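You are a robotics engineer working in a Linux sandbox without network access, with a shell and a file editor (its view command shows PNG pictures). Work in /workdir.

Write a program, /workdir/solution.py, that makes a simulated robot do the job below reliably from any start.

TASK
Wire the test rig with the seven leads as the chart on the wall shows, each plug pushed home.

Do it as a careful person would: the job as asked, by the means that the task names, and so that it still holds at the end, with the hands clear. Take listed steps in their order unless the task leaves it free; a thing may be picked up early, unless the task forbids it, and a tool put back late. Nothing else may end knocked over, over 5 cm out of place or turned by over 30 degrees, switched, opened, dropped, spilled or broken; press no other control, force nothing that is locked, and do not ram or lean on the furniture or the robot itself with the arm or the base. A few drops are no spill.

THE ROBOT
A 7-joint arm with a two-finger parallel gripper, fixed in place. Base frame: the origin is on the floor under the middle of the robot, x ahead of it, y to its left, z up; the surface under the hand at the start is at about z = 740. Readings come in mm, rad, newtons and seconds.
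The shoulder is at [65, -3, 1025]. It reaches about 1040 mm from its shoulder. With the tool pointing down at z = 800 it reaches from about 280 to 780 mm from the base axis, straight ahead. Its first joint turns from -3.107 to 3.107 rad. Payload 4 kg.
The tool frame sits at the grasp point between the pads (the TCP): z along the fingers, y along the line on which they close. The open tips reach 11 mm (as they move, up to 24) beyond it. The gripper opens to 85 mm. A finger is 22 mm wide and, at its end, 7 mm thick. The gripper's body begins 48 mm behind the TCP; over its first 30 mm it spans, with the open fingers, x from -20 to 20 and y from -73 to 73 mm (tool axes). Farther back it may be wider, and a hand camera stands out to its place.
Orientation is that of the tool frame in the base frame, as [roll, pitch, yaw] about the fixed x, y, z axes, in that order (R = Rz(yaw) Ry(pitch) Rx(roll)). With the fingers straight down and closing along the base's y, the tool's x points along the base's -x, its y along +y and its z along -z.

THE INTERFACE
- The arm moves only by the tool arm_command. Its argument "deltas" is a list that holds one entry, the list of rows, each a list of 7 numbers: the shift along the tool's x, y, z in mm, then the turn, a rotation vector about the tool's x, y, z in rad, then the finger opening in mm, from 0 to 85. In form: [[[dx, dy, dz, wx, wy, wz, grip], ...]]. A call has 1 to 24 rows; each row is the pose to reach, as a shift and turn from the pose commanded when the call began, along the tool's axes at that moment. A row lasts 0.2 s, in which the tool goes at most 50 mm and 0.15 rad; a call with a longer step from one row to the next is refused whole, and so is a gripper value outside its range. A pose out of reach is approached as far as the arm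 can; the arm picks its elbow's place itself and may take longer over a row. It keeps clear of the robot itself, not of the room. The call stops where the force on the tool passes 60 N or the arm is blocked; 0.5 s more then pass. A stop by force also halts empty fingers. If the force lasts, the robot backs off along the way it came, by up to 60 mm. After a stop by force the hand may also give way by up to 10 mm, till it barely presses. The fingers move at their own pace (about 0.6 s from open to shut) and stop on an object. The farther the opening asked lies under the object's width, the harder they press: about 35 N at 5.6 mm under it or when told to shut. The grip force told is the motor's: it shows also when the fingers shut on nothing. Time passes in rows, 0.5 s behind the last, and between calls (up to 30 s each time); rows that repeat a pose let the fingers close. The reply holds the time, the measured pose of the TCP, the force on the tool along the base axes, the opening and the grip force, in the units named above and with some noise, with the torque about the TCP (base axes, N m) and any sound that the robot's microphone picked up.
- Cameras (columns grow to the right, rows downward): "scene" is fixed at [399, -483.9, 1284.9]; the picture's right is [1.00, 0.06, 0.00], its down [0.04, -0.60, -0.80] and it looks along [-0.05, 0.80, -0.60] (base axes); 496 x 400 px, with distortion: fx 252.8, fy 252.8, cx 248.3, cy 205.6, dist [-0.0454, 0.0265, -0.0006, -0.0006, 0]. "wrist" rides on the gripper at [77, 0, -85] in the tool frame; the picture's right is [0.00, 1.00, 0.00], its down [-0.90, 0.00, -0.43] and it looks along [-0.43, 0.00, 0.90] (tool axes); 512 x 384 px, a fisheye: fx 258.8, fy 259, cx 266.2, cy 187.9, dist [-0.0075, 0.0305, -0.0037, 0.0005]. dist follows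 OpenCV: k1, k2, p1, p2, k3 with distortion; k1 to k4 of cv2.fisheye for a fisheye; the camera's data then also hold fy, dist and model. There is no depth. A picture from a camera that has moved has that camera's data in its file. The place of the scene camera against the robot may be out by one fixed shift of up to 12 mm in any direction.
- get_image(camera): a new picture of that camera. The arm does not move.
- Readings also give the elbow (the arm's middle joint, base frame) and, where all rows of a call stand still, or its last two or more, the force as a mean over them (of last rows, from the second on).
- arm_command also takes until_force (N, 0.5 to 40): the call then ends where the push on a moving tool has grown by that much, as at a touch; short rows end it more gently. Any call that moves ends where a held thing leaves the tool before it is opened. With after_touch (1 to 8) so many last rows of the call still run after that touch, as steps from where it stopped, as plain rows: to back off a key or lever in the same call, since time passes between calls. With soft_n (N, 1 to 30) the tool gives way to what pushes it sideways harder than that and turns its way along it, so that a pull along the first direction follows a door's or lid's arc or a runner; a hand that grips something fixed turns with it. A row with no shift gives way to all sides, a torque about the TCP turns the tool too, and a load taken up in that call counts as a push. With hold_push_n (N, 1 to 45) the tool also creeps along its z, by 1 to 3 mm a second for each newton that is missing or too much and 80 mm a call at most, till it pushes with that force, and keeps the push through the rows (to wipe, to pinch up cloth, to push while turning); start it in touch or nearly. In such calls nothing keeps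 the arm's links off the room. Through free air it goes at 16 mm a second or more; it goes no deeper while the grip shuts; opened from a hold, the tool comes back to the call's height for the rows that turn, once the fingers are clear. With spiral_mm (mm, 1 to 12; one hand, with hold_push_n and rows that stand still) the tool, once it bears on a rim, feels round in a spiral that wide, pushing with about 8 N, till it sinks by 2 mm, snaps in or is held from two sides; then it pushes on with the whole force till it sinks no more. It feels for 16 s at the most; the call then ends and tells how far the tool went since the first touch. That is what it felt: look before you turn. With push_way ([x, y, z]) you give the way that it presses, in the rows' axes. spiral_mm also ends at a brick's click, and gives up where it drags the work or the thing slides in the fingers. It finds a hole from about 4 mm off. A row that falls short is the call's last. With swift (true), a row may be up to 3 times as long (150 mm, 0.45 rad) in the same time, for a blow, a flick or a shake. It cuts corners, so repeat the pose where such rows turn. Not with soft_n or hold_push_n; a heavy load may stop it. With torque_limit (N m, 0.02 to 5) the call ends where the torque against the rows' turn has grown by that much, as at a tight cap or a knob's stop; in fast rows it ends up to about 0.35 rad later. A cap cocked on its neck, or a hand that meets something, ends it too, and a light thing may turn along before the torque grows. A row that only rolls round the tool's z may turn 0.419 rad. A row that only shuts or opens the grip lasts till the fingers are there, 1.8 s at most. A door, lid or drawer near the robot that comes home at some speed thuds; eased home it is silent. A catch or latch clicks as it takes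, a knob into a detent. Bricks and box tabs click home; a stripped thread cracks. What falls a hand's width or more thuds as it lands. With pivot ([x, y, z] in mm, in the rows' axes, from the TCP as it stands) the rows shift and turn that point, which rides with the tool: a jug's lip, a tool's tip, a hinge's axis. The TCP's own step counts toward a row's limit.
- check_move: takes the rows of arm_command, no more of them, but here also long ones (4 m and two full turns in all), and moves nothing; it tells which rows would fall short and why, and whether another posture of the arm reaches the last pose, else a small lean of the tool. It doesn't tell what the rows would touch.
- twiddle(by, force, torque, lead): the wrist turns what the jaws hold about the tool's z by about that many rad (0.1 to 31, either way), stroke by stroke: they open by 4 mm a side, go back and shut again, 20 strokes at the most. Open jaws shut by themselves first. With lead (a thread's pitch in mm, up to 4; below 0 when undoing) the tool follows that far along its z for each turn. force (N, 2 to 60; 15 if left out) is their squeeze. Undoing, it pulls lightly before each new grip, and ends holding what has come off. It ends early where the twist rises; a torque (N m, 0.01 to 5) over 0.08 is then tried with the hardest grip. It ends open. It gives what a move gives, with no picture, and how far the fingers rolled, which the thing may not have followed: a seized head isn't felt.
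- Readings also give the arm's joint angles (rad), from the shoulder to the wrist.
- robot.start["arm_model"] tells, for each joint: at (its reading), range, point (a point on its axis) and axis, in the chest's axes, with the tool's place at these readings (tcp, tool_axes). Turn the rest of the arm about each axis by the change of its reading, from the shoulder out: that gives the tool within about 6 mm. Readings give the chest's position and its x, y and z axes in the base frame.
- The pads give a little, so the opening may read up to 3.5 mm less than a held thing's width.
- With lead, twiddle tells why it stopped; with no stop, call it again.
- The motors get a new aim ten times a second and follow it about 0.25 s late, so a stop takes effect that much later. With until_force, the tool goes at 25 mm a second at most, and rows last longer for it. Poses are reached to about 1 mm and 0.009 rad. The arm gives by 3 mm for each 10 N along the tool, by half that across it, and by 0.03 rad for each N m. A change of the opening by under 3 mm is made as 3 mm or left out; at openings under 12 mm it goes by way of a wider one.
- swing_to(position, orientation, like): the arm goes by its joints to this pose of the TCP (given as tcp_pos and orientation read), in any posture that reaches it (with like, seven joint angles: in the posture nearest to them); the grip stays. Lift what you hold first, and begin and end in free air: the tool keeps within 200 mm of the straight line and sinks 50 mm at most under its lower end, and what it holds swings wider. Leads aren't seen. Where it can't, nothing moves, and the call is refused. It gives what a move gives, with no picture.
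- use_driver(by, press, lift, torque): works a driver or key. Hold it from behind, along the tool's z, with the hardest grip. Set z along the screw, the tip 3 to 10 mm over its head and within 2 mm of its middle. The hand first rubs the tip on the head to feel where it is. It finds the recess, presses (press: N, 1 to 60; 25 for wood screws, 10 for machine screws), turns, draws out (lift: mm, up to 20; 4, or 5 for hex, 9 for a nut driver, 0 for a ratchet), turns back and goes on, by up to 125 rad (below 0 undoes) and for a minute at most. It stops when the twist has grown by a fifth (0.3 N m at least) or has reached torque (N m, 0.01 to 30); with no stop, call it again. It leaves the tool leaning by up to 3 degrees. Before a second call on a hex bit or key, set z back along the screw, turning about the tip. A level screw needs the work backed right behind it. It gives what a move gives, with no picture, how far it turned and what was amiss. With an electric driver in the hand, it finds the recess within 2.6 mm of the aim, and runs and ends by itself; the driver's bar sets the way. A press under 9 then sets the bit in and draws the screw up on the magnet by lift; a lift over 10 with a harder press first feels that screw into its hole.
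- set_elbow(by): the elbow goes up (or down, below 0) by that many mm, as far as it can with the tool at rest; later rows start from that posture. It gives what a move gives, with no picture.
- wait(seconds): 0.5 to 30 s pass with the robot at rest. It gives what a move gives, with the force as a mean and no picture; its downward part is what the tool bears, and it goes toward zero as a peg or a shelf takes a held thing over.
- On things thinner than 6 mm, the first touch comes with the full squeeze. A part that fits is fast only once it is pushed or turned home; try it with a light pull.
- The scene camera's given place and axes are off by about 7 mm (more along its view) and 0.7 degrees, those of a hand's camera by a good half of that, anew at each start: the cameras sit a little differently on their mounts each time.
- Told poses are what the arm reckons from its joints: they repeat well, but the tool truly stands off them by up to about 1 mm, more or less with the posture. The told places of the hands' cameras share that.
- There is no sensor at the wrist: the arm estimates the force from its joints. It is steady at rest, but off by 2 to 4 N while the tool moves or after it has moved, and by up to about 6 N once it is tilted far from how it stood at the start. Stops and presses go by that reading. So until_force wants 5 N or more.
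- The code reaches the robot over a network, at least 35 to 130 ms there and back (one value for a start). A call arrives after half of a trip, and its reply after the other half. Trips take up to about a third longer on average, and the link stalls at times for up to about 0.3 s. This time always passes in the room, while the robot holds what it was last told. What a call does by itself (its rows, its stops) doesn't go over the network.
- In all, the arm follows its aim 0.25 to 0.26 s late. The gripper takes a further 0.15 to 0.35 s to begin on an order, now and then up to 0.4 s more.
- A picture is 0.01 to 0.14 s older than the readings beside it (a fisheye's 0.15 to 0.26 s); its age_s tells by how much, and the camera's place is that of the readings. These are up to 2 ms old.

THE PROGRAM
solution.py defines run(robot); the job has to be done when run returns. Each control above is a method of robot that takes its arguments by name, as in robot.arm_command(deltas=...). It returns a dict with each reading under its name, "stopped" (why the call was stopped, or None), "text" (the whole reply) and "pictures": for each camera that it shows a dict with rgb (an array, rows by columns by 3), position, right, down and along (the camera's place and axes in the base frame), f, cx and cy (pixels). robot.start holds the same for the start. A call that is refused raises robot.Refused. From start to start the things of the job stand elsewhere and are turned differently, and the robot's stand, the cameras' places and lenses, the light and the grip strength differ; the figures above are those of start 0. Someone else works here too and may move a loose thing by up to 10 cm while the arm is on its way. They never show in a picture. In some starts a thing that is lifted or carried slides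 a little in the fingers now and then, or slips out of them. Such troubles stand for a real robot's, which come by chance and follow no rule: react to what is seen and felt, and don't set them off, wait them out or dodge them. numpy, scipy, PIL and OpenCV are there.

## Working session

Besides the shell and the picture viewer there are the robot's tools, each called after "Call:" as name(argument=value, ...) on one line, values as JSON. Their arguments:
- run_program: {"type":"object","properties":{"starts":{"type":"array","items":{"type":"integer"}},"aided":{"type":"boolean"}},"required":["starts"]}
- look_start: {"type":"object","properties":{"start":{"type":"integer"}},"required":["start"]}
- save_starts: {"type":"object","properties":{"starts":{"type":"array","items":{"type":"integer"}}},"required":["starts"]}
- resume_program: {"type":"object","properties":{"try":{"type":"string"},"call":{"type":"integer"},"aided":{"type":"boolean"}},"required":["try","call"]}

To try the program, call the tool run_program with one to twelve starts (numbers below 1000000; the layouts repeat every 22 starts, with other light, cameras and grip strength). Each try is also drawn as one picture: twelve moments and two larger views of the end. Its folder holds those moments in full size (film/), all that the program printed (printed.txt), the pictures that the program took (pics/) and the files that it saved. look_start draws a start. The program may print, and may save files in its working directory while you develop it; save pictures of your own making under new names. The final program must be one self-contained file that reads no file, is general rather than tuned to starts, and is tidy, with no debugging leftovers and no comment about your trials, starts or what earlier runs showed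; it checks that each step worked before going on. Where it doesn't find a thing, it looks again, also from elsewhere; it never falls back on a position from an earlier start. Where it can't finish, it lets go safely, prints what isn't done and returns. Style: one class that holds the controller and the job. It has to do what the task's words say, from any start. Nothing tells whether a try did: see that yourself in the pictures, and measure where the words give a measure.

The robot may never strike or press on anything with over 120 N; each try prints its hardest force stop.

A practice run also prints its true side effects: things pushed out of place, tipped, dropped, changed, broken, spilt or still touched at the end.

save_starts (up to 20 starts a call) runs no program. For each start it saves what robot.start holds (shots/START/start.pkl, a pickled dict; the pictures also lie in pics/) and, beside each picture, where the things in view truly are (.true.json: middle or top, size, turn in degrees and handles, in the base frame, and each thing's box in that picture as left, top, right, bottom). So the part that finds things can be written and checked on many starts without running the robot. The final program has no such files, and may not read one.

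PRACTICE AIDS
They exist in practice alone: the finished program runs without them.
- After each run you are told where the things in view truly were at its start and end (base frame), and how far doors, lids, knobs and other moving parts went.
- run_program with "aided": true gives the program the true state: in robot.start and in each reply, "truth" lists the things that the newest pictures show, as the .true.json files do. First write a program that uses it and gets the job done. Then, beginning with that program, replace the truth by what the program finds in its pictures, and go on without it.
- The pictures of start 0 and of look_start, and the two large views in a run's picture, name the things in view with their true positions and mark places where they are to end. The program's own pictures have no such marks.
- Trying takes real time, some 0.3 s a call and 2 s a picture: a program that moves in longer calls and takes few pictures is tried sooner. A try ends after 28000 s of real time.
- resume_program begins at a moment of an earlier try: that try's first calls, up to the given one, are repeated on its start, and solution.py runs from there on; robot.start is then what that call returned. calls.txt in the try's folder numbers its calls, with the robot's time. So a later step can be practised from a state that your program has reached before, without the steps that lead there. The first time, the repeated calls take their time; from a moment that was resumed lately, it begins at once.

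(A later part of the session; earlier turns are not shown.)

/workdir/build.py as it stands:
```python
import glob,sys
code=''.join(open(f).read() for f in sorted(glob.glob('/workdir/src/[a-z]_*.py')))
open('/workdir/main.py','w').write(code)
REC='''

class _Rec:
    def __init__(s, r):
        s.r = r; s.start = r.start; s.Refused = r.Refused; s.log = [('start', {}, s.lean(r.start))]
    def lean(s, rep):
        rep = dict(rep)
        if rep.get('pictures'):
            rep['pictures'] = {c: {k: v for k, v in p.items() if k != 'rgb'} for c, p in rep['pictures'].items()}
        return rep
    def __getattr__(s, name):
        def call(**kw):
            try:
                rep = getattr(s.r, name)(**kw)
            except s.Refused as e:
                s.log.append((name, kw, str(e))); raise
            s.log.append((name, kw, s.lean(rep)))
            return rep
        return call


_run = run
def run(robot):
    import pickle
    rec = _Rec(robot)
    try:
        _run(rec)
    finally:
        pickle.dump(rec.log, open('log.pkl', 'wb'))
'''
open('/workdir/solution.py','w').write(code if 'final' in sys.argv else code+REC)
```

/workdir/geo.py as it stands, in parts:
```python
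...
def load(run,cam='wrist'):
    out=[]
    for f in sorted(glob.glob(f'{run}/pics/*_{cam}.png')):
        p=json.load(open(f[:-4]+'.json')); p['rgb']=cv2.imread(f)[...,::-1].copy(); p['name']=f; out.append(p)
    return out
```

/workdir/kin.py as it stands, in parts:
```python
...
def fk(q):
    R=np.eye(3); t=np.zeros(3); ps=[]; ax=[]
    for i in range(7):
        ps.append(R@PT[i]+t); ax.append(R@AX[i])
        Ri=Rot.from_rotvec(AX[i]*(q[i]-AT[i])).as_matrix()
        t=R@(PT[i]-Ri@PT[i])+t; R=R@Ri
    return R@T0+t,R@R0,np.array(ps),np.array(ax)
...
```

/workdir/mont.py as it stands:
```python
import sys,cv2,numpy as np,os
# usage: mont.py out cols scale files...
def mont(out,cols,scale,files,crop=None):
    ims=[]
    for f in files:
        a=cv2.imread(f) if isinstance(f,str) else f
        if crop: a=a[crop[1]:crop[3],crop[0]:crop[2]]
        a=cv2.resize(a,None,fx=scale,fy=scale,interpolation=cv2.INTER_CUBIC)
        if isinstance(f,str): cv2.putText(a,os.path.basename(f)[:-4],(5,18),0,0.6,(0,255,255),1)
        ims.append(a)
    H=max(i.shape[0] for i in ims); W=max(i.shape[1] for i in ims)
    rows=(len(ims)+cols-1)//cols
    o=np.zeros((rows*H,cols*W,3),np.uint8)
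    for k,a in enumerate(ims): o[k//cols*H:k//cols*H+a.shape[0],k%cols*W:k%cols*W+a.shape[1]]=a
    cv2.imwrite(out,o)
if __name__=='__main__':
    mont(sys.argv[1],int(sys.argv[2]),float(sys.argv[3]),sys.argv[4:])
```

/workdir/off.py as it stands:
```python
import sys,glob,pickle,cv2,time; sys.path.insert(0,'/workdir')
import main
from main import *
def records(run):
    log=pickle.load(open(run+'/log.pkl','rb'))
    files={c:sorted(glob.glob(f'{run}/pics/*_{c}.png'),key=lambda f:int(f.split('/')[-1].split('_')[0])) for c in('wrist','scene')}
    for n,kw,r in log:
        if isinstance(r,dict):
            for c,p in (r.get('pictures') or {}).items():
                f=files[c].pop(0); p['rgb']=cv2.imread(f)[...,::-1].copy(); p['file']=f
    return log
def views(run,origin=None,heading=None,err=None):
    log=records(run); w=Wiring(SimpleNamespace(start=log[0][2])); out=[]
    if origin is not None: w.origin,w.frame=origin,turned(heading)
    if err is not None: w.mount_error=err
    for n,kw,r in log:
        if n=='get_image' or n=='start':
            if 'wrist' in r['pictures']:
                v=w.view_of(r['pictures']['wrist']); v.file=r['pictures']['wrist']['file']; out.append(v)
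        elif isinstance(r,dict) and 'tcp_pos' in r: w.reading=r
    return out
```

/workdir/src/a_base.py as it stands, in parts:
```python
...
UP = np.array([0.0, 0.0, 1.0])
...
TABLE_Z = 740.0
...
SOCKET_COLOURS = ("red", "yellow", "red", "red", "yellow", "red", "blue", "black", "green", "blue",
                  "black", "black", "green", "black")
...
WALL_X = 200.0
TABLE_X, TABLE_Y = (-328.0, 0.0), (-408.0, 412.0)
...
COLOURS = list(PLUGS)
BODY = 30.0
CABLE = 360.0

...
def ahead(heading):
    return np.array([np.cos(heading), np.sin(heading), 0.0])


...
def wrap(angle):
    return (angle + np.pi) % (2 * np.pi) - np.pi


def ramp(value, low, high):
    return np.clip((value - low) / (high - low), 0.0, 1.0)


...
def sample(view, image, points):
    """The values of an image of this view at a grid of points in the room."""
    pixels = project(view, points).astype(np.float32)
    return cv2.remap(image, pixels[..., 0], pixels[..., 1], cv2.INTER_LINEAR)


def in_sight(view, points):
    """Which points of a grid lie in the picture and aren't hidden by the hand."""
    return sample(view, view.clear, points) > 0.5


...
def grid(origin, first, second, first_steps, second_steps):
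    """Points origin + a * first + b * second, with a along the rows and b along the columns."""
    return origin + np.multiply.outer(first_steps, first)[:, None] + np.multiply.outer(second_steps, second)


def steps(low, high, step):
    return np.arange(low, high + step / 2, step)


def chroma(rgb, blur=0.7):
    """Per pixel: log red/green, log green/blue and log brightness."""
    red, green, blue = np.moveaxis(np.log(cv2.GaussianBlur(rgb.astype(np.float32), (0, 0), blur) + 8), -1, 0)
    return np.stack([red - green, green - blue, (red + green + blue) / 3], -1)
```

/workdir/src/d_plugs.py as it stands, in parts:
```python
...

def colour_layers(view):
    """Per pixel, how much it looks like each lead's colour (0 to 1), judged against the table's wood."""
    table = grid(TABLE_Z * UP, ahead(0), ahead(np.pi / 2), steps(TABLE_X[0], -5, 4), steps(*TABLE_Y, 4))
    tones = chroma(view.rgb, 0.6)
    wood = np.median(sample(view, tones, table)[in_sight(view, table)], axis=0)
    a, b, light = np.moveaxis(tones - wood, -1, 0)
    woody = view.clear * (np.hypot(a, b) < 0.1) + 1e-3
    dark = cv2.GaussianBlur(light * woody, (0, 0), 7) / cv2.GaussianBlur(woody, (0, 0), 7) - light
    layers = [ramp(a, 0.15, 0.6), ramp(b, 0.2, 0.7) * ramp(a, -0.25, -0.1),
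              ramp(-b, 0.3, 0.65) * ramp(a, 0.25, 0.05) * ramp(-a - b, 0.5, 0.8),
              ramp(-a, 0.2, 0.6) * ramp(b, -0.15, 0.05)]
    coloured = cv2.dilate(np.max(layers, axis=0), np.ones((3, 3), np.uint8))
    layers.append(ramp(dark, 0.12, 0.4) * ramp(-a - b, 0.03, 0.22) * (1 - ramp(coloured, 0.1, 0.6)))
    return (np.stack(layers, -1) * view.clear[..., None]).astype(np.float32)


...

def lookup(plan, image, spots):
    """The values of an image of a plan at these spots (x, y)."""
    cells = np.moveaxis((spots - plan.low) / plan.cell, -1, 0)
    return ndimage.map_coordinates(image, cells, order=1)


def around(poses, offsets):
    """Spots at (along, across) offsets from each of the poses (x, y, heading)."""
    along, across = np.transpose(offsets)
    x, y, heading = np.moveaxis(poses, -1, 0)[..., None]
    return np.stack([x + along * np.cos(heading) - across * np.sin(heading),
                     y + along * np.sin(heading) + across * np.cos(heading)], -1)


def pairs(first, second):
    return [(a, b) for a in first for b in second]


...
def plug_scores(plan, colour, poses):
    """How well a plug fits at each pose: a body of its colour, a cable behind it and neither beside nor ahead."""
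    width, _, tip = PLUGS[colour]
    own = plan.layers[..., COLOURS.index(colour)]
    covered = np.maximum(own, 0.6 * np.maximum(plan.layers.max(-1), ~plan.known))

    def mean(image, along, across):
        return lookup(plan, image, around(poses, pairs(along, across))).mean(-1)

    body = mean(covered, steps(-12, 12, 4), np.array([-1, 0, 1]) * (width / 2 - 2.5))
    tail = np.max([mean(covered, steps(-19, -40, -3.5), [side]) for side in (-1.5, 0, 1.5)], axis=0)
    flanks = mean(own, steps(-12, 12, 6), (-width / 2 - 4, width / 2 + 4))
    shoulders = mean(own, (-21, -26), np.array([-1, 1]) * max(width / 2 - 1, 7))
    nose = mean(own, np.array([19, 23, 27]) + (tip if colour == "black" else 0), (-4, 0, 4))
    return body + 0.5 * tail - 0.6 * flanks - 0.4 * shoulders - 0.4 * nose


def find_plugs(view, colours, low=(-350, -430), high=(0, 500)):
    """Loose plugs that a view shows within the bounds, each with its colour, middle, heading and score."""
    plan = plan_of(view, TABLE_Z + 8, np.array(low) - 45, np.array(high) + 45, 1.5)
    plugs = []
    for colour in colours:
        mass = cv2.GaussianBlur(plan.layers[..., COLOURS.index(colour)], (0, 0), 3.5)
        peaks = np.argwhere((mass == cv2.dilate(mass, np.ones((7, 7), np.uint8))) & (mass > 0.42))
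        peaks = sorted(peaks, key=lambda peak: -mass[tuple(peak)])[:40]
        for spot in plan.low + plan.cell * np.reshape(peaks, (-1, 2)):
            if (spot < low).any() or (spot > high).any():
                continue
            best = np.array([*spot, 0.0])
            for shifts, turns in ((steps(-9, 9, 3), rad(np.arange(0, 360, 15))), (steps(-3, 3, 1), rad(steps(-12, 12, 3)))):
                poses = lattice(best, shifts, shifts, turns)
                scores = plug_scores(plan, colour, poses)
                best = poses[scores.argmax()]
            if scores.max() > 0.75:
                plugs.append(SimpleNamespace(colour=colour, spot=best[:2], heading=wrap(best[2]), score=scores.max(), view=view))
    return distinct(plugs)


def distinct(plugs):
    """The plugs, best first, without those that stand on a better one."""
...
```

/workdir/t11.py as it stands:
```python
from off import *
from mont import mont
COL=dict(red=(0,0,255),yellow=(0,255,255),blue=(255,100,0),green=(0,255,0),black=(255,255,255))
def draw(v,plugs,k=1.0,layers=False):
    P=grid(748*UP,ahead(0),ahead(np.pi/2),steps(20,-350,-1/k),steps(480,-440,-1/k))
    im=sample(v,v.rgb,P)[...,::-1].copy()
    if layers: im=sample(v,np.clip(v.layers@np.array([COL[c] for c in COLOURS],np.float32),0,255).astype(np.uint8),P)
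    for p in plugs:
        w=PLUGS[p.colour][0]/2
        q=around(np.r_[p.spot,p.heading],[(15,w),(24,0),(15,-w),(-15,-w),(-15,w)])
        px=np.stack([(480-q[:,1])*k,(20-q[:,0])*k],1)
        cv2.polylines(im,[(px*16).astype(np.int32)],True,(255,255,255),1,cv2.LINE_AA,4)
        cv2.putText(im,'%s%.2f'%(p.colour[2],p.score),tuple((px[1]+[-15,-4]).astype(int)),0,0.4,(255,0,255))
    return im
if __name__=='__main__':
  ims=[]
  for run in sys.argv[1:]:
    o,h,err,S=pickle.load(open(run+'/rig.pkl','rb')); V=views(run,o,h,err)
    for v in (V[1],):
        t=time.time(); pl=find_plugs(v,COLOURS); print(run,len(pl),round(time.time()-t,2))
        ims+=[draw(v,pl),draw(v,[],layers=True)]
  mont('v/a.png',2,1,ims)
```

View /workdir/v/a.png

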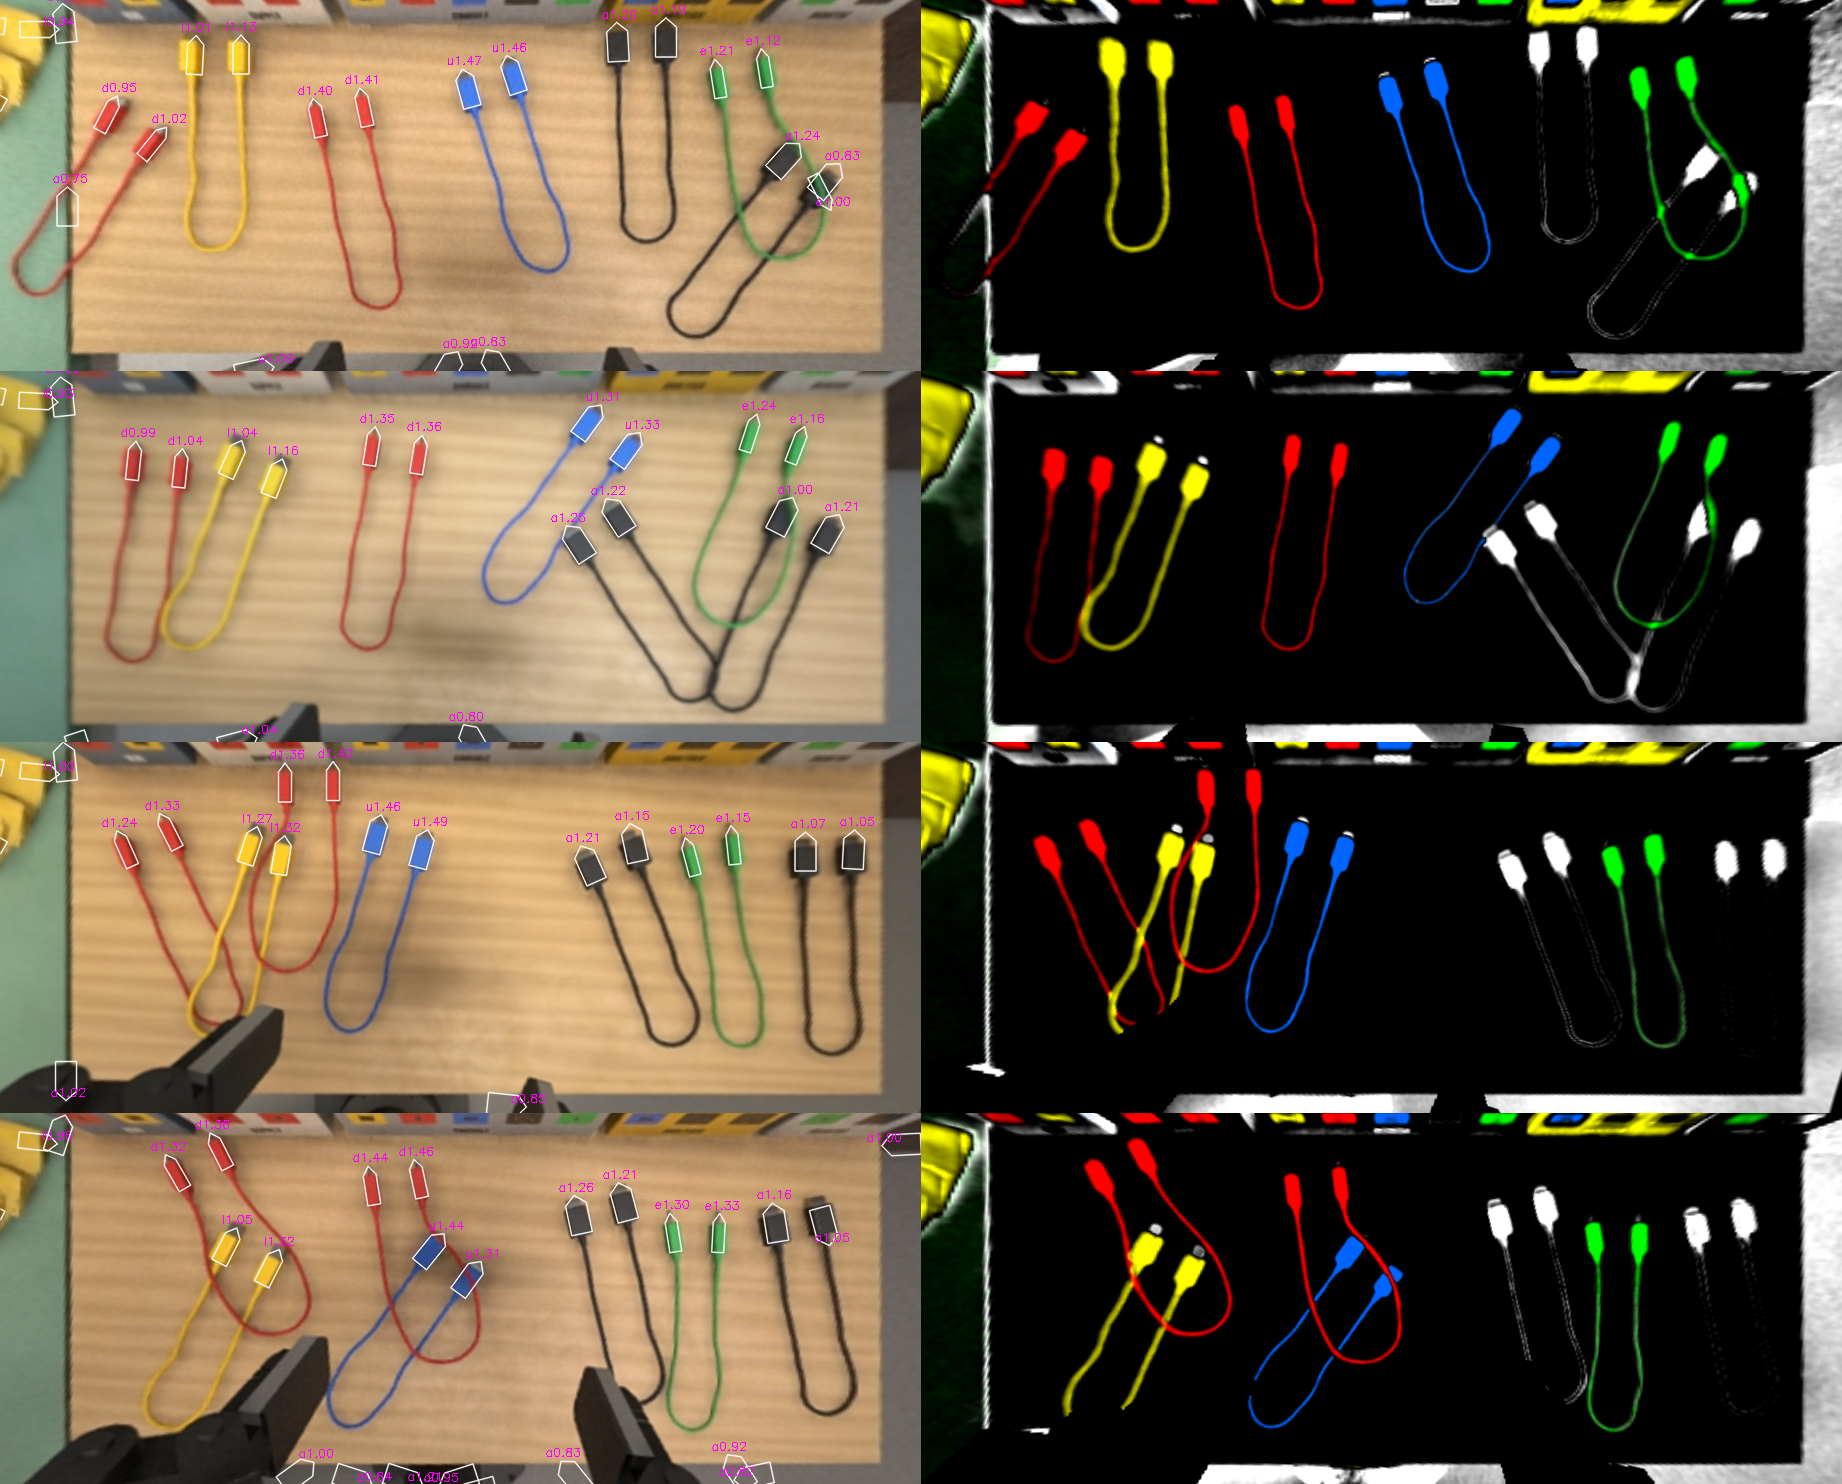

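```bash
cd /workdir && python3 - <<'E'
s=open('src/d_plugs.py').read()
i=s.index('def colour_layers'); j=s.index('def lookup')
s=s[:i]+'''def disc(size):
    return cv2.getStructuringElement(cv2.MORPH_ELLIPSE, (int(size) | 1,) * 2)


def level_grid(height, low, high, cell):
    return grid(height * UP, ahead(0), ahead(np.pi / 2), steps(low[0], high[0], cell), steps(low[1], high[1], cell))


def plan_of(view, height, low, high, cell):
    """A view laid out on a level plane: per cell, how much it looks like each lead's colour (0 to 1).

    Colours are judged against the table's wood, so that the light and the camera's cast drop out.
    """
    tones = np.log(cv2.GaussianBlur(view.rgb.astype(np.float32), (0, 0), 0.6) + 8)
    table = level_grid(TABLE_Z, *np.transpose([TABLE_X, TABLE_Y]), 4)
    wood = np.median(sample(view, tones, table)[in_sight(view, table)], axis=0)
    points = level_grid(height, low, high, cell)
    known = in_sight(view, points) & (points[..., 0] < -2)
    tones = sample(view, tones, points) - wood
    a, b = tones[..., 0] - tones[..., 1], tones[..., 1] - tones[..., 2]
    light = np.minimum(tones.max(-1), 0.3)
    dark, ridge = (cv2.morphologyEx(light, cv2.MORPH_BLACKHAT, disc(size / cell)) for size in (36, 12))
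    layers = np.stack([ramp(a, 0.15, 0.6), ramp(b, 0.2, 0.7) * ramp(a, -0.25, -0.1),
                       ramp(-b, 0.3, 0.65) * ramp(a, 0.25, 0.05) * ramp(-a - b, 0.5, 0.8),
                       ramp(-a, 0.2, 0.6) * ramp(b, -0.15, 0.05)], -1) * ramp(dark, 1.0, 0.55)[..., None]
    black = np.maximum(ramp(dark, 0.08, 0.3) * ramp(-a - b, 0.05, 0.25), ramp(ridge, 0.22, 0.5))
    black *= ramp(cv2.dilate(layers.max(-1), disc(3 / cell)), 0.7, 0.2)
    x, y, _ = np.moveaxis(view.place + (points - view.place) * (view.place[2] - TABLE_Z) / (view.place[2] - height), -1, 0)
    on_table = (x > TABLE_X[0]) & (y > TABLE_Y[0]) & (y < TABLE_Y[1])
    layers = np.dstack([layers, black * on_table]) * known[..., None]
    return SimpleNamespace(layers=layers.astype(np.float32), known=known, on_table=on_table,
                           low=np.array(low[:2], float), cell=cell)


'''+s[j:]
s=s.replace('0.6 * np.maximum(plan.layers.max(-1), ~plan.known))','np.maximum(0.7 * plan.layers.max(-1), 0.3 * ~plan.known))')
s=s.replace('low=(-350, -430), high=(0, 500)','low=(-350, -430), high=(0, 460)')
open('src/d_plugs.py','w').write(s)
s=open('t11.py').read()
s=s.replace("im=sample(v,np.clip(v.layers@np.array([COL[c] for c in COLOURS],np.float32),0,255).astype(np.uint8),P)","im=np.clip(plan_of(v,748,(-350,-440),(20,480),1/k).layers[::-1,::-1]@np.array([COL[c] for c in COLOURS],np.float32),0,255).astype(np.uint8)")
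open('t11.py','w').write(s)
E
python3 build.py; python3 t11.py runs/009_start{12,16,20,7}
```

```text
runs/009_start12 22 0.53
runs/009_start16 17 0.4
runs/009_start20 28 0.76
runs/009_start7 28 0.69
```

View /workdir/v/a.png

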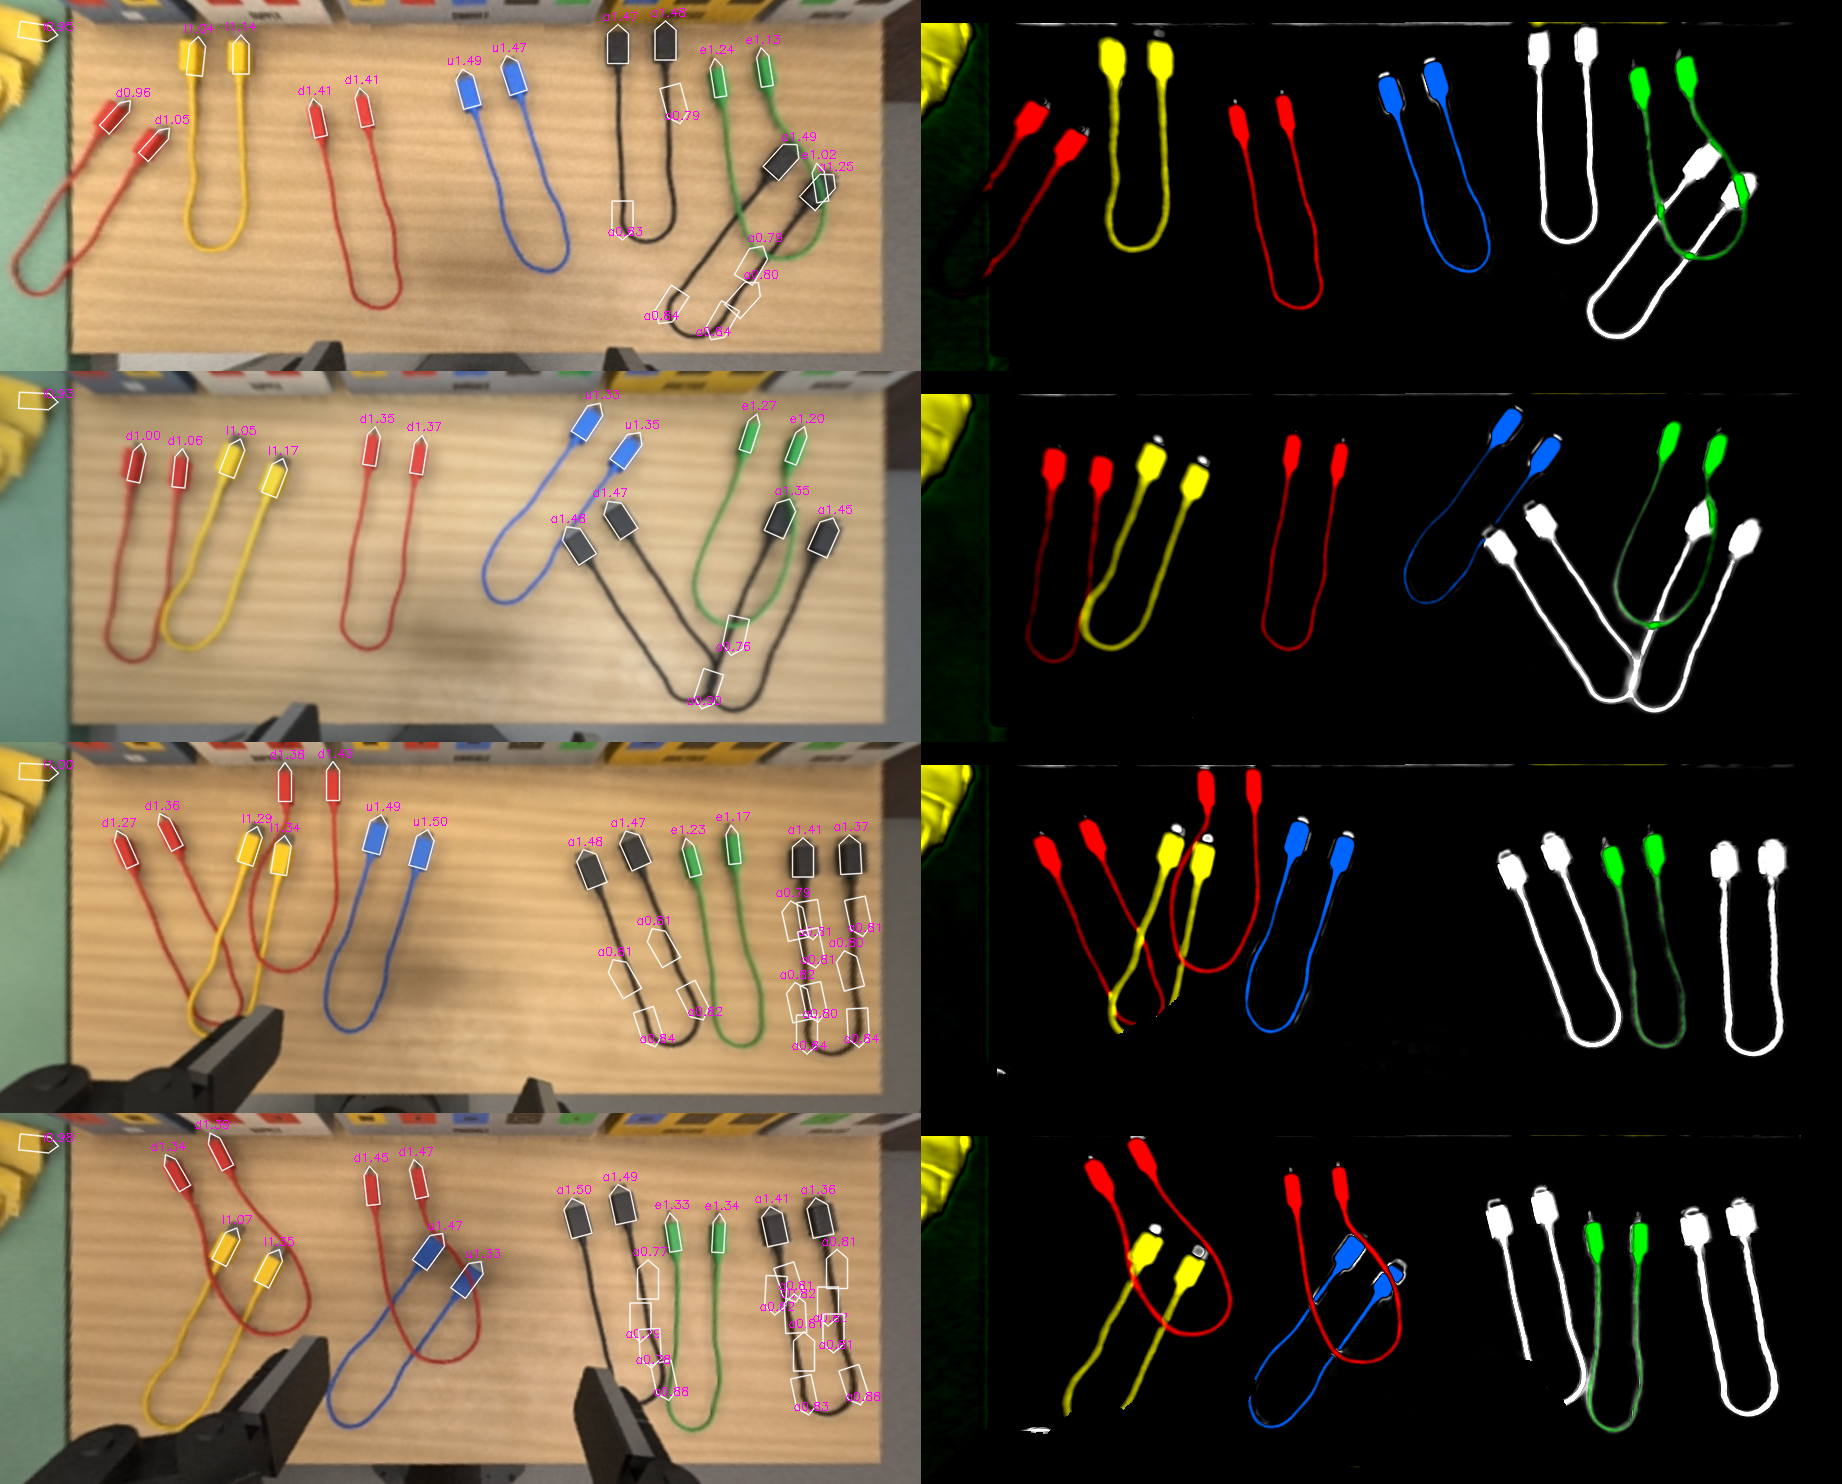

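```bash
cd /workdir && python3 - <<'E'
s=open('src/d_plugs.py').read()
s=s.replace('''    body = mean(covered, steps(-12, 12, 4), np.array([-1, 0, 1]) * (width / 2 - 2.5))
''','''    stripes = [mean(covered, steps(-12, 12, 4), [side * (width / 2 - 2.5)]) for side in (-1, 0, 1)]
    body = np.sqrt(np.min(stripes, axis=0) * np.mean(stripes, axis=0))
''')
s=s.replace('return body + 0.5 * tail - 0.6','return body * (1 + 0.5 * tail) - 0.6').replace('scores.max() > 0.75','scores.max() > 0.6')
s+='''def cable_evidence(views, colour):
    """A plan of the table that tells where a cable of this colour may run, also under others or out of sight."""
    plans = [plan_of(view, TABLE_Z + 4, (-420, -500), (0, 520), 1.5) for view in views]
    own = np.max([ramp(plan.layers[..., COLOURS.index(colour)], 0.05, 0.5) for plan in plans], axis=0)
    hidden = np.max([cv2.dilate(plan.layers.max(-1), disc(3)) for plan in plans], axis=0)
    unseen = ~np.any([plan.known & plan.on_table for plan in plans], axis=0)
    plans[0].cable = cv2.GaussianBlur(np.maximum(own, 0.5 * np.maximum(hidden, unseen)).astype(np.float32), (0, 0), 0.8)
    return plans[0]


def trace(plan, start, ends):
    """Follows a cable from a plug (x, y, heading). Returns the cost and the route to each of the other plugs."""
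    stride, bends = 6.0, np.array([-0.45, -0.28, -0.14, -0.05, 0, 0.05, 0.14, 0.28, 0.45])
    boots = around(np.array([start, *ends]), [(-24, 0)])[:, 0]
    routes = np.array([[boots[0] + side * ahead(start[2] + np.pi / 2)[:2]] for side in (-3, 0, 3)])
    headings, costs = np.full(3, start[2] + np.pi), np.zeros(3)
    best = [(np.inf, None)] * len(ends)
    for count in range(1, int(1.15 * CABLE / stride)):
        parents = np.repeat(np.arange(len(costs)), len(bends))
        turns = np.tile(bends, len(costs))
        headings = headings[parents] + turns
        spots = routes[parents, -1] + stride * np.column_stack([np.cos(headings), np.sin(headings)])
        costs = costs[parents] + 1 - lookup(plan, plan.cable, spots) + 2.5 * turns ** 2
        order = costs.argsort()
        cells = np.round(np.column_stack([spots / 3, headings / 0.2])[order]) @ [1e6, 1e3, 1]
        keep = order[np.sort(np.unique(cells, return_index=True)[1])[:900]]
        routes = np.concatenate([routes[parents[keep]], spots[keep, None]], axis=1)
        headings, costs = headings[keep], costs[keep]
        for k, (boot, end) in enumerate(zip(boots[1:], ends)):
            total = costs + 0.4 * np.linalg.norm(routes[:, -1] - boot, axis=1) + 3 * wrap(headings - end[2]) ** 2
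            total += 0.15 * max(abs(count * stride - CABLE) - 20, 0)
            if total.min() < best[k][0]:
                best[k] = (total.min(), routes[total.argmin()])
    return best


'''
open('src/d_plugs.py','w').write(s)
E
cat > src/c_chart.py <<'E'
# ---------------------------------------------------------------- reading the chart

def pairings(items):
    """Every way to split the items into pairs."""
    if not items:
        return [[]]
    return [[(items[0], other), *rest] for other in items[1:]
            for rest in pairings([item for item in items[1:] if item is not other])]


def read_chart(view):
    """The pairs of sockets that the chart joins, or None if this view doesn't tell.

    The chart has a row of squares, one for each socket, and joins two of them by a U-shaped line below.
    """
    cell = 1.5
    points = grid(WALL_X * ahead(0), UP, ahead(np.pi / 2), steps(1350, 880, -cell), steps(480, -480, -cell))
    a, b, light = np.moveaxis(sample(view, chroma(view.rgb, 0.5), points), -1, 0)
    seen = in_sight(view, points)
    a, b = a - np.median(a[seen]), b - np.median(b[seen])
    dark = cv2.morphologyEx(light, cv2.MORPH_BLACKHAT, np.ones((27, 27), np.uint8)) * seen
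    inks = {"red": ramp(a, 0.1, 0.35) * ramp(a - b, 0, 0.2), "yellow": ramp(b, 0.12, 0.4) * ramp(a, -0.1, 0) * ramp(b - a, 0, 0.2),
            "blue": ramp(-a - b, 0.15, 0.5) * ramp(-b, 0, 0.1), "green": ramp(-a, 0.1, 0.3) * ramp(b, -0.05, 0.03)}
    inks["black"] = ramp(dark, 0.2, 0.5) * (1 - np.max(list(inks.values()), axis=0))
    solid = cv2.morphologyEx((ramp(dark, 0.3, 0.7) + inks["yellow"] > 0.6).astype(np.uint8), cv2.MORPH_OPEN, np.ones((9, 9), np.uint8))
    blobs = np.round(cv2.connectedComponentsWithStats(solid * seen)[3][1:, ::-1]).astype(int)
    for level in blobs[:, 0]:
        squares = sorted(map(tuple, blobs[abs(blobs[:, 0] - level) < 8]), key=lambda square: square[1])
        if tuple(max(inks, key=lambda colour: inks[colour][square]) for square in squares) == SOCKET_COLOURS:
            break
    else:
        return None

    def gap(first, second, colour):
        """The length of line that is missing from the best U between two squares."""
        missing = cell * (1 - cv2.dilate(np.maximum(inks[colour], 0.5 * ramp(dark, 0.15, 0.4)), np.ones((5, 5), np.uint8)))
        left, right = squares[first][1], squares[second][1]
        below = missing[level + 12:]
        return np.min(np.cumsum(below[:, left] + below[:, right]) + below[:, left:right].sum(1))

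    links = []
    for colour in inks:
        sockets = [k for k, own in enumerate(SOCKET_COLOURS) if own == colour]
        ranked = sorted((sum(gap(*link, colour) for link in option), option) for option in pairings(sockets))
        if len(ranked) > 1 and ranked[1][0] - ranked[0][0] < 10:
            return None
        links += ranked[0][1]
        DBG.append((colour, [round(float(r[0])) for r in ranked]))
    return sorted(links)


DBG = []
E
python3 build.py; cat > t12.py <<'E'
from t11 import *
ims=[]
for run in sys.argv[1:]:
    o,h,err,S=pickle.load(open(run+'/rig.pkl','rb')); V=views(run,o,h,err)
    DBG.clear(); print(run[5:],read_chart(V[-1]),DBG)
    vs=V[2:5]
    pl=distinct([p for v in vs for p in find_plugs(v,COLOURS)])
    print('   ',{c:[round(float(p.score),2) for p in pl if p.colour==c] for c in COLOURS})
    im=draw(V[3],pl)
    for c in ('red','black'):
        ps=[p for p in pl if p.colour==c][:4]; ps.sort(key=lambda p:-p.spot[1]); t=time.time(); E=cable_evidence(vs,c); out=[]
        for p in ps:
            r=trace(E,np.r_[p.spot,p.heading],[np.r_[q.spot,q.heading] for q in ps if q is not p])
            out.append([(round(float(a)),len(b)*6-6) for a,b in r]); b=min(r,key=lambda x:x[0])[1]
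            cv2.polylines(im,[np.stack([480-b[:,1],20-b[:,0]],1).astype(np.int32)],False,(255,255,0),1)
        print('   ',c,out,round(time.time()-t,1))
    ims.append(im)
mont('v/a.png',2,0.8,ims)
E
python3 t12.py runs/008* runs/009*
```

```text
008_start0 None []
    {'red': [1.5, 1.49, 1.49, 1.48], 'yellow': [1.49, 1.49, 0.86, 0.78], 'blue': [1.5, 1.5], 'green': [1.47, 1.46], 'black': [1.5, 1.5, 1.45, 1.18]}
    red [[(6, 366), (73, 342), (87, 342)], [(6, 372), (97, 162), (111, 162)], [(119, 390), (99, 390), (5, 366)], [(104, 390), (84, 390), (6, 366)]] 0.5
    black [[(6, 372), (51, 270), (68, 270)], [(6, 372), (64, 180), (81, 180)], [(117, 84), (109, 84), (61, 42)], [(119, 342), (124, 336), (61, 48)]] 0.5
008_start4 None []
    {'red': [1.48, 1.47, 1.47, 1.46], 'yellow': [1.49, 1.48, 1.0], 'blue': [1.5, 1.49], 'green': [1.43, 1.42], 'black': [1.49, 1.48, 1.46, 1.31, 0.77]}
    red [[(15, 366), (83, 354), (106, 354)], [(14, 366), (99, 210), (120, 210)], [(123, 402), (104, 402), (8, 372)], [(101, 402), (82, 402), (8, 372)]] 0.5
    black [[(8, 366), (57, 294), (72, 294)], [(8, 372), (79, 210), (93, 210)], [(114, 354), (117, 342), (58, 48)], [(119, 366), (120, 336), (59, 42)]] 0.5
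009_start1 None []
    {'red': [1.49, 1.49, 1.49, 1.47], 'yellow': [1.5, 1.48, 1.02], 'blue': [1.49, 1.47], 'green': [1.46, 1.45], 'black': [1.5, 1.49, 1.48, 1.45]}
    red [[(8, 366), (87, 396), (106, 396)], [(8, 360), (103, 396), (122, 396)], [(126, 378), (110, 354), (3, 372)], [(106, 378), (91, 342), (4, 372)]] 0.5
    black [[(6, 372), (81, 354), (99, 354)], [(7, 372), (101, 372), (119, 372)], [(118, 372), (99, 372), (4, 366)], [(98, 366), (79, 366), (4, 372)]] 0.5
009_start11 None []
    {'red': [1.49, 1.48, 1.45, 1.4], 'yellow': [1.36, 1.26, 0.83], 'blue': [1.5, 1.49], 'green': [1.4, 1.37], 'black': [1.49, 1.49, 1.48, 1.48, 0.92, 0.88]}
    red [[(7, 372), (72, 348), (91, 348)], [(7, 372), (92, 372), (111, 372)], [(106, 384), (86, 384), (13, 372)], [(108, 402), (88, 402), (12, 372)]] 0.5
    black [[(3, 372), (84, 402), (101, 402)], [(3, 366), (102, 402), (117, 402)], [(152, 42), (137, 42), (60, 48)], [(106, 390), (92, 390), (10, 354)]] 0.5
009_start12 None []
    {'red': [1.49, 1.49, 1.48, 1.48], 'yellow': [1.5, 1.5, 1.03], 'blue': [1.5, 1.5], 'green': [1.48, 1.45, 1.04, 0.68], 'black': [1.5, 1.5, 1.46, 1.14]}
    red [[(63, 36), (132, 402), (148, 402)], [(60, 48), (125, 42), (146, 42)], [(113, 396), (98, 378), (5, 366)], [(93, 402), (79, 396), (5, 366)]] 0.5
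    black [[(3, 372), (42, 282), (55, 264)], [(3, 372), (55, 174), (65, 180)], [(82, 372), (72, 372), (6, 360)], [(66, 384), (53, 390), (5, 360)]] 0.5
009_start16 None []
    {'red': [1.46, 1.45, 1.45, 1.42], 'yellow': [1.48, 1.45, 1.0], 'blue': [1.47, 1.47], 'green': [1.39, 1.36, 0.99], 'black': [1.49, 1.48, 1.43, 1.31]}
    red [[(9, 372), (82, 378), (101, 378)], [(9, 372), (101, 378), (121, 378)], [(118, 354), (99, 354), (10, 372)], [(97, 342), (79, 342), (10, 372)]] 0.5
    black [[(4, 372), (5, 348), (6, 390)], [(4, 372), (16, 264), (6, 384)], [(5, 354), (15, 270), (5, 366)], [(6, 384), (5, 384), (5, 366)]] 0.5
009_start17 None []
    {'red': [1.49, 1.48, 1.47, 1.47], 'yellow': [1.47, 1.47, 0.94, 0.78], 'blue': [1.49, 1.49], 'green': [1.4, 1.38], 'black': [1.5, 1.49, 1.44, 1.29]}
    red [[(8, 372), (91, 306), (111, 306)], [(9, 372), (103, 354), (121, 186)], [(98, 384), (101, 384), (62, 42)], [(113, 396), (113, 396), (60, 54)]] 0.5
    black [[(3, 372), (70, 342), (87, 342)], [(3, 372), (90, 342), (108, 342)], [(99, 342), (99, 342), (59, 42)], [(101, 372), (97, 348), (56, 48)]] 0.5
009_start20 None []
    {'red': [1.5, 1.49, 1.49, 1.47], 'yellow': [1.49, 1.49, 1.0, 0.61], 'blue': [1.5, 1.5], 'green': [1.45, 1.43], 'black': [1.49, 1.49, 1.49, 1.48]}
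    red [[(7, 372), (21, 402), (35, 402)], [(7, 372), (21, 258), (8, 360)], [(37, 258), (24, 234), (4, 372)], [(31, 330), (18, 330), (4, 378)]] 0.5
    black [[(4, 372), (57, 336), (76, 336)], [(3, 372), (77, 348), (95, 348)], [(101, 366), (83, 372), (3, 366)], [(81, 360), (64, 372), (3, 366)]] 0.5
009_start7 None []
    {'red': [1.5, 1.49, 1.49, 1.49, 0.91, 0.78], 'yellow': [1.46, 1.42, 0.83], 'blue': [1.5, 1.3], 'green': [1.5, 1.47], 'black': [1.5, 1.5, 1.49, 1.49, 0.78]}
    red [[(4, 378), (43, 294), (62, 294)], [(4, 378), (62, 384), (80, 162)], [(92, 390), (74, 396), (4, 366)], [(73, 396), (56, 402), (4, 366)]] 0.5
    black [[(3, 372), (55, 360), (72, 360)], [(3, 372), (77, 342), (95, 342)], [(97, 378), (78, 396), (3, 366)], [(78, 390), (58, 390), (4, 372)]] 0.5
009_start8 None []
    {'red': [1.5, 1.49, 1.49, 1.48], 'yellow': [1.49, 1.48, 1.02, 0.63], 'blue': [1.5, 1.5], 'green': [1.49, 1.48], 'black': [1.5, 1.5, 1.48, 1.45]}
    red [[(5, 372), (53, 348), (66, 348)], [(5, 372), (77, 348), (90, 348)], [(91, 378), (74, 378), (7, 372)], [(74, 372), (58, 372), (7, 372)]] 0.5
    black [[(3, 372), (61, 348), (78, 348)], [(3, 372), (81, 336), (99, 354)], [(101, 402), (82, 402), (3, 372)], [(82, 402), (64, 402), (3, 372)]] 0.5
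```

```bash
cd /workdir && sed -i 's/^CABLE = 360.0/CABLE = 368.0/' src/a_base.py && python3 build.py && cat > t13.py <<'E'
from off import *
from mont import mont
ims=[]
for run in sys.argv[1:]:
    o,h,err,S=pickle.load(open(run+'/rig.pkl','rb')); view=views(run,o,h,err)[-1]
    cell=1.5
    points = grid(WALL_X * ahead(0), UP, ahead(np.pi / 2), steps(1350, 880, -cell), steps(480, -480, -cell))
    a, b, light = np.moveaxis(sample(view, chroma(view.rgb, 0.5), points), -1, 0)
    dark = cv2.morphologyEx(light, cv2.MORPH_BLACKHAT, np.ones((27, 27), np.uint8))
    ims+=[sample(view,view.rgb,points)[...,::-1],cv2.cvtColor((np.clip(dark,0,1)*255).astype(np.uint8),cv2.COLOR_GRAY2BGR)]
mont('v/a.png',2,1.3,ims)
E
python3 t13.py runs/008_start4 runs/009_start{16,20}
```

```text
(no output)
```

View /workdir/v/a.png

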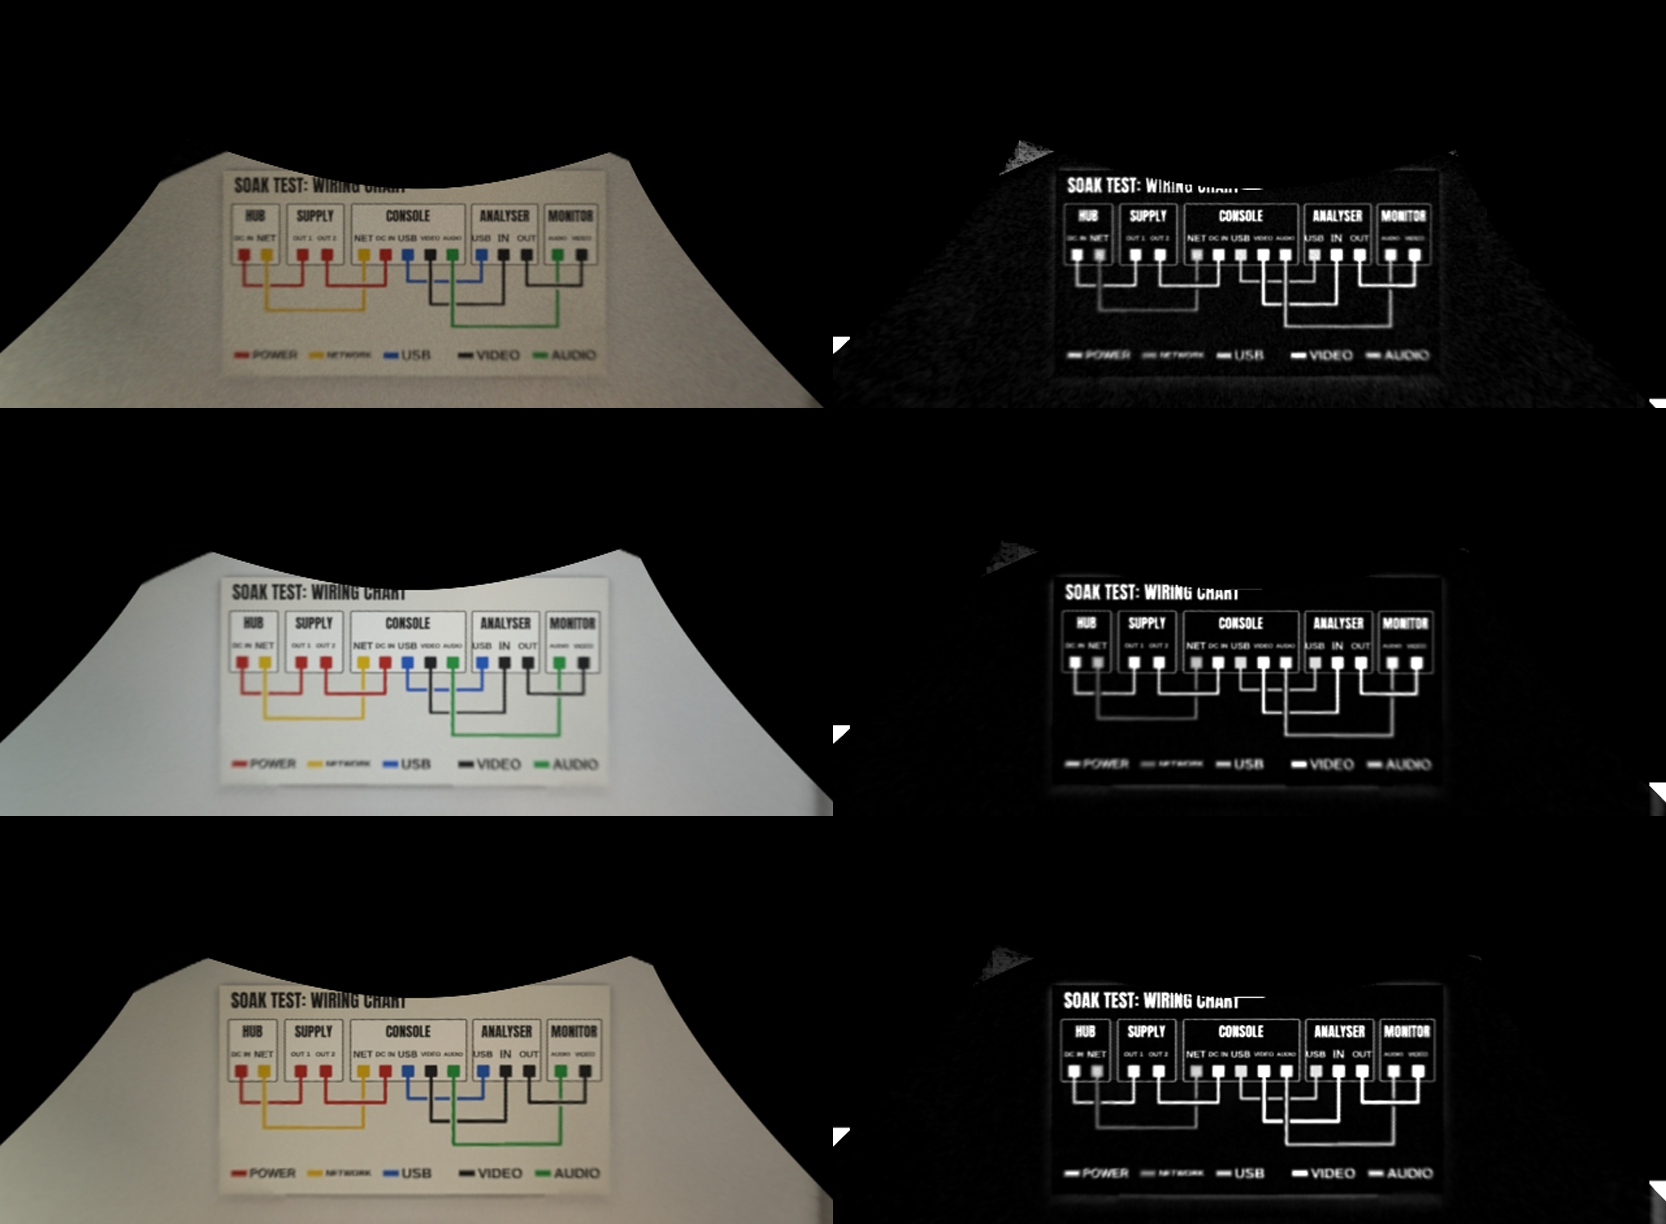

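```bash
cd /workdir && sed -i 's/cv2.MORPH_OPEN, np.ones((9, 9), np.uint8))/cv2.MORPH_OPEN, np.ones((7, 7), np.uint8))/; s/steps(1350, 880, -cell), steps(480, -480, -cell)/steps(1250, 900, -cell), steps(400, -400, -cell)/' src/c_chart.py && python3 - <<'E'
s=open('/workdir/src/c_chart.py').read()
s=s.replace("    blobs = np.round(cv2.connectedComponentsWithStats(solid * seen)[3][1:, ::-1]).astype(int)","    blobs = np.round(cv2.connectedComponentsWithStats(solid * seen)[3][1:, ::-1]).astype(int)")
open('/workdir/src/c_chart.py','w').write(s)
E
python3 build.py && cat > t14.py <<'E'
from off import *
for run in sys.argv[1:]:
    o,h,err,S=pickle.load(open(run+'/rig.pkl','rb')); V=views(run,o,h,err)
    DBG.clear(); print(run[5:],read_chart(V[-1]),[d for d in DBG if len(d[1])>1])
import kin
q=np.array([0.3,0.2,0,1.8,0.4,0.7,-0.5]); p,R,ps,ax=kin.fk(q)
E=lambda a,x:Rotation.from_euler(a,x).as_matrix()
print(np.round(R-E('z',q[0])@E('y',q[1]+q[3])@Rotation.from_euler('ZYZ',q[4:]).as_matrix()@np.diag([-1,-1,1]),3)); print(kin.fk(np.zeros(7))[2:])
E
python3 t14.py runs/008* runs/009*
```

```text
008_start0 [(0, 2), (1, 4), (3, 5), (6, 9), (7, 10), (8, 12), (11, 13)] [('red', [2, 36, 37]), ('black', [1, 51, 78])]
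008_start4 [(0, 2), (1, 4), (3, 5), (6, 9), (7, 10), (8, 12), (11, 13)] [('red', [2, 37, 37]), ('black', [1, 51, 77])]
009_start1 [(0, 2), (1, 4), (3, 5), (6, 9), (7, 10), (8, 12), (11, 13)] [('red', [2, 37, 37]), ('black', [1, 50, 76])]
009_start11 [(0, 2), (1, 4), (3, 5), (6, 9), (7, 10), (8, 12), (11, 13)] [('red', [2, 37, 37]), ('black', [1, 52, 78])]
009_start12 [(0, 2), (1, 4), (3, 5), (6, 9), (7, 10), (8, 12), (11, 13)] [('red', [2, 36, 36]), ('black', [1, 50, 77])]
009_start16 [(0, 2), (1, 4), (3, 5), (6, 9), (7, 10), (8, 12), (11, 13)] [('red', [3, 38, 38]), ('black', [2, 54, 78])]
009_start17 None []
009_start20 [(0, 2), (1, 4), (3, 5), (6, 9), (7, 10), (8, 12), (11, 13)] [('red', [2, 37, 37]), ('black', [1, 51, 78])]
009_start7 None []
009_start8 [(0, 2), (1, 4), (3, 5), (6, 9), (7, 10), (8, 12), (11, 13)] [('red', [2, 35, 36]), ('black', [1, 52, 77])]
[[ 0.107 -0.533  0.148]
 [-0.344 -0.165 -0.479]
 [-0.     0.264 -0.   ]]
(array([[ 5.99000000e+01, -1.00000000e-01,  8.96400000e+02],
       [ 5.99175634e+01, -5.43382522e+00,  1.02480000e+03],
       [ 5.99572357e+01, -1.18564377e+01,  1.23519553e+03],
       [ 5.99452429e+01, -5.47282296e+00,  1.44557792e+03],
       [ 5.99813362e+01,  9.08781795e-01,  1.65396874e+03],
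       [ 6.00335070e+01,  1.06448935e+00,  1.75987791e+03],
       [ 5.99701478e+01,  1.18724550e+00,  1.92727800e+03]]), array([[ 0.00000000e+00,  0.00000000e+00,  1.00000000e+00],
       [-6.07327398e-05,  9.99999998e-01,  0.00000000e+00],
       [-8.38776763e-05, -6.58506710e-06, -9.99999996e-01],
       [-1.02284722e-04,  9.99999994e-01,  3.26642853e-05],
       [-1.68606200e-05,  7.64101988e-05, -9.99999997e-01],
       [-1.68053896e-04,  9.99999985e-01,  4.92829599e-05],
       [-9.57678377e-05,  7.54382150e-05, -9.99999993e-01]]))
```

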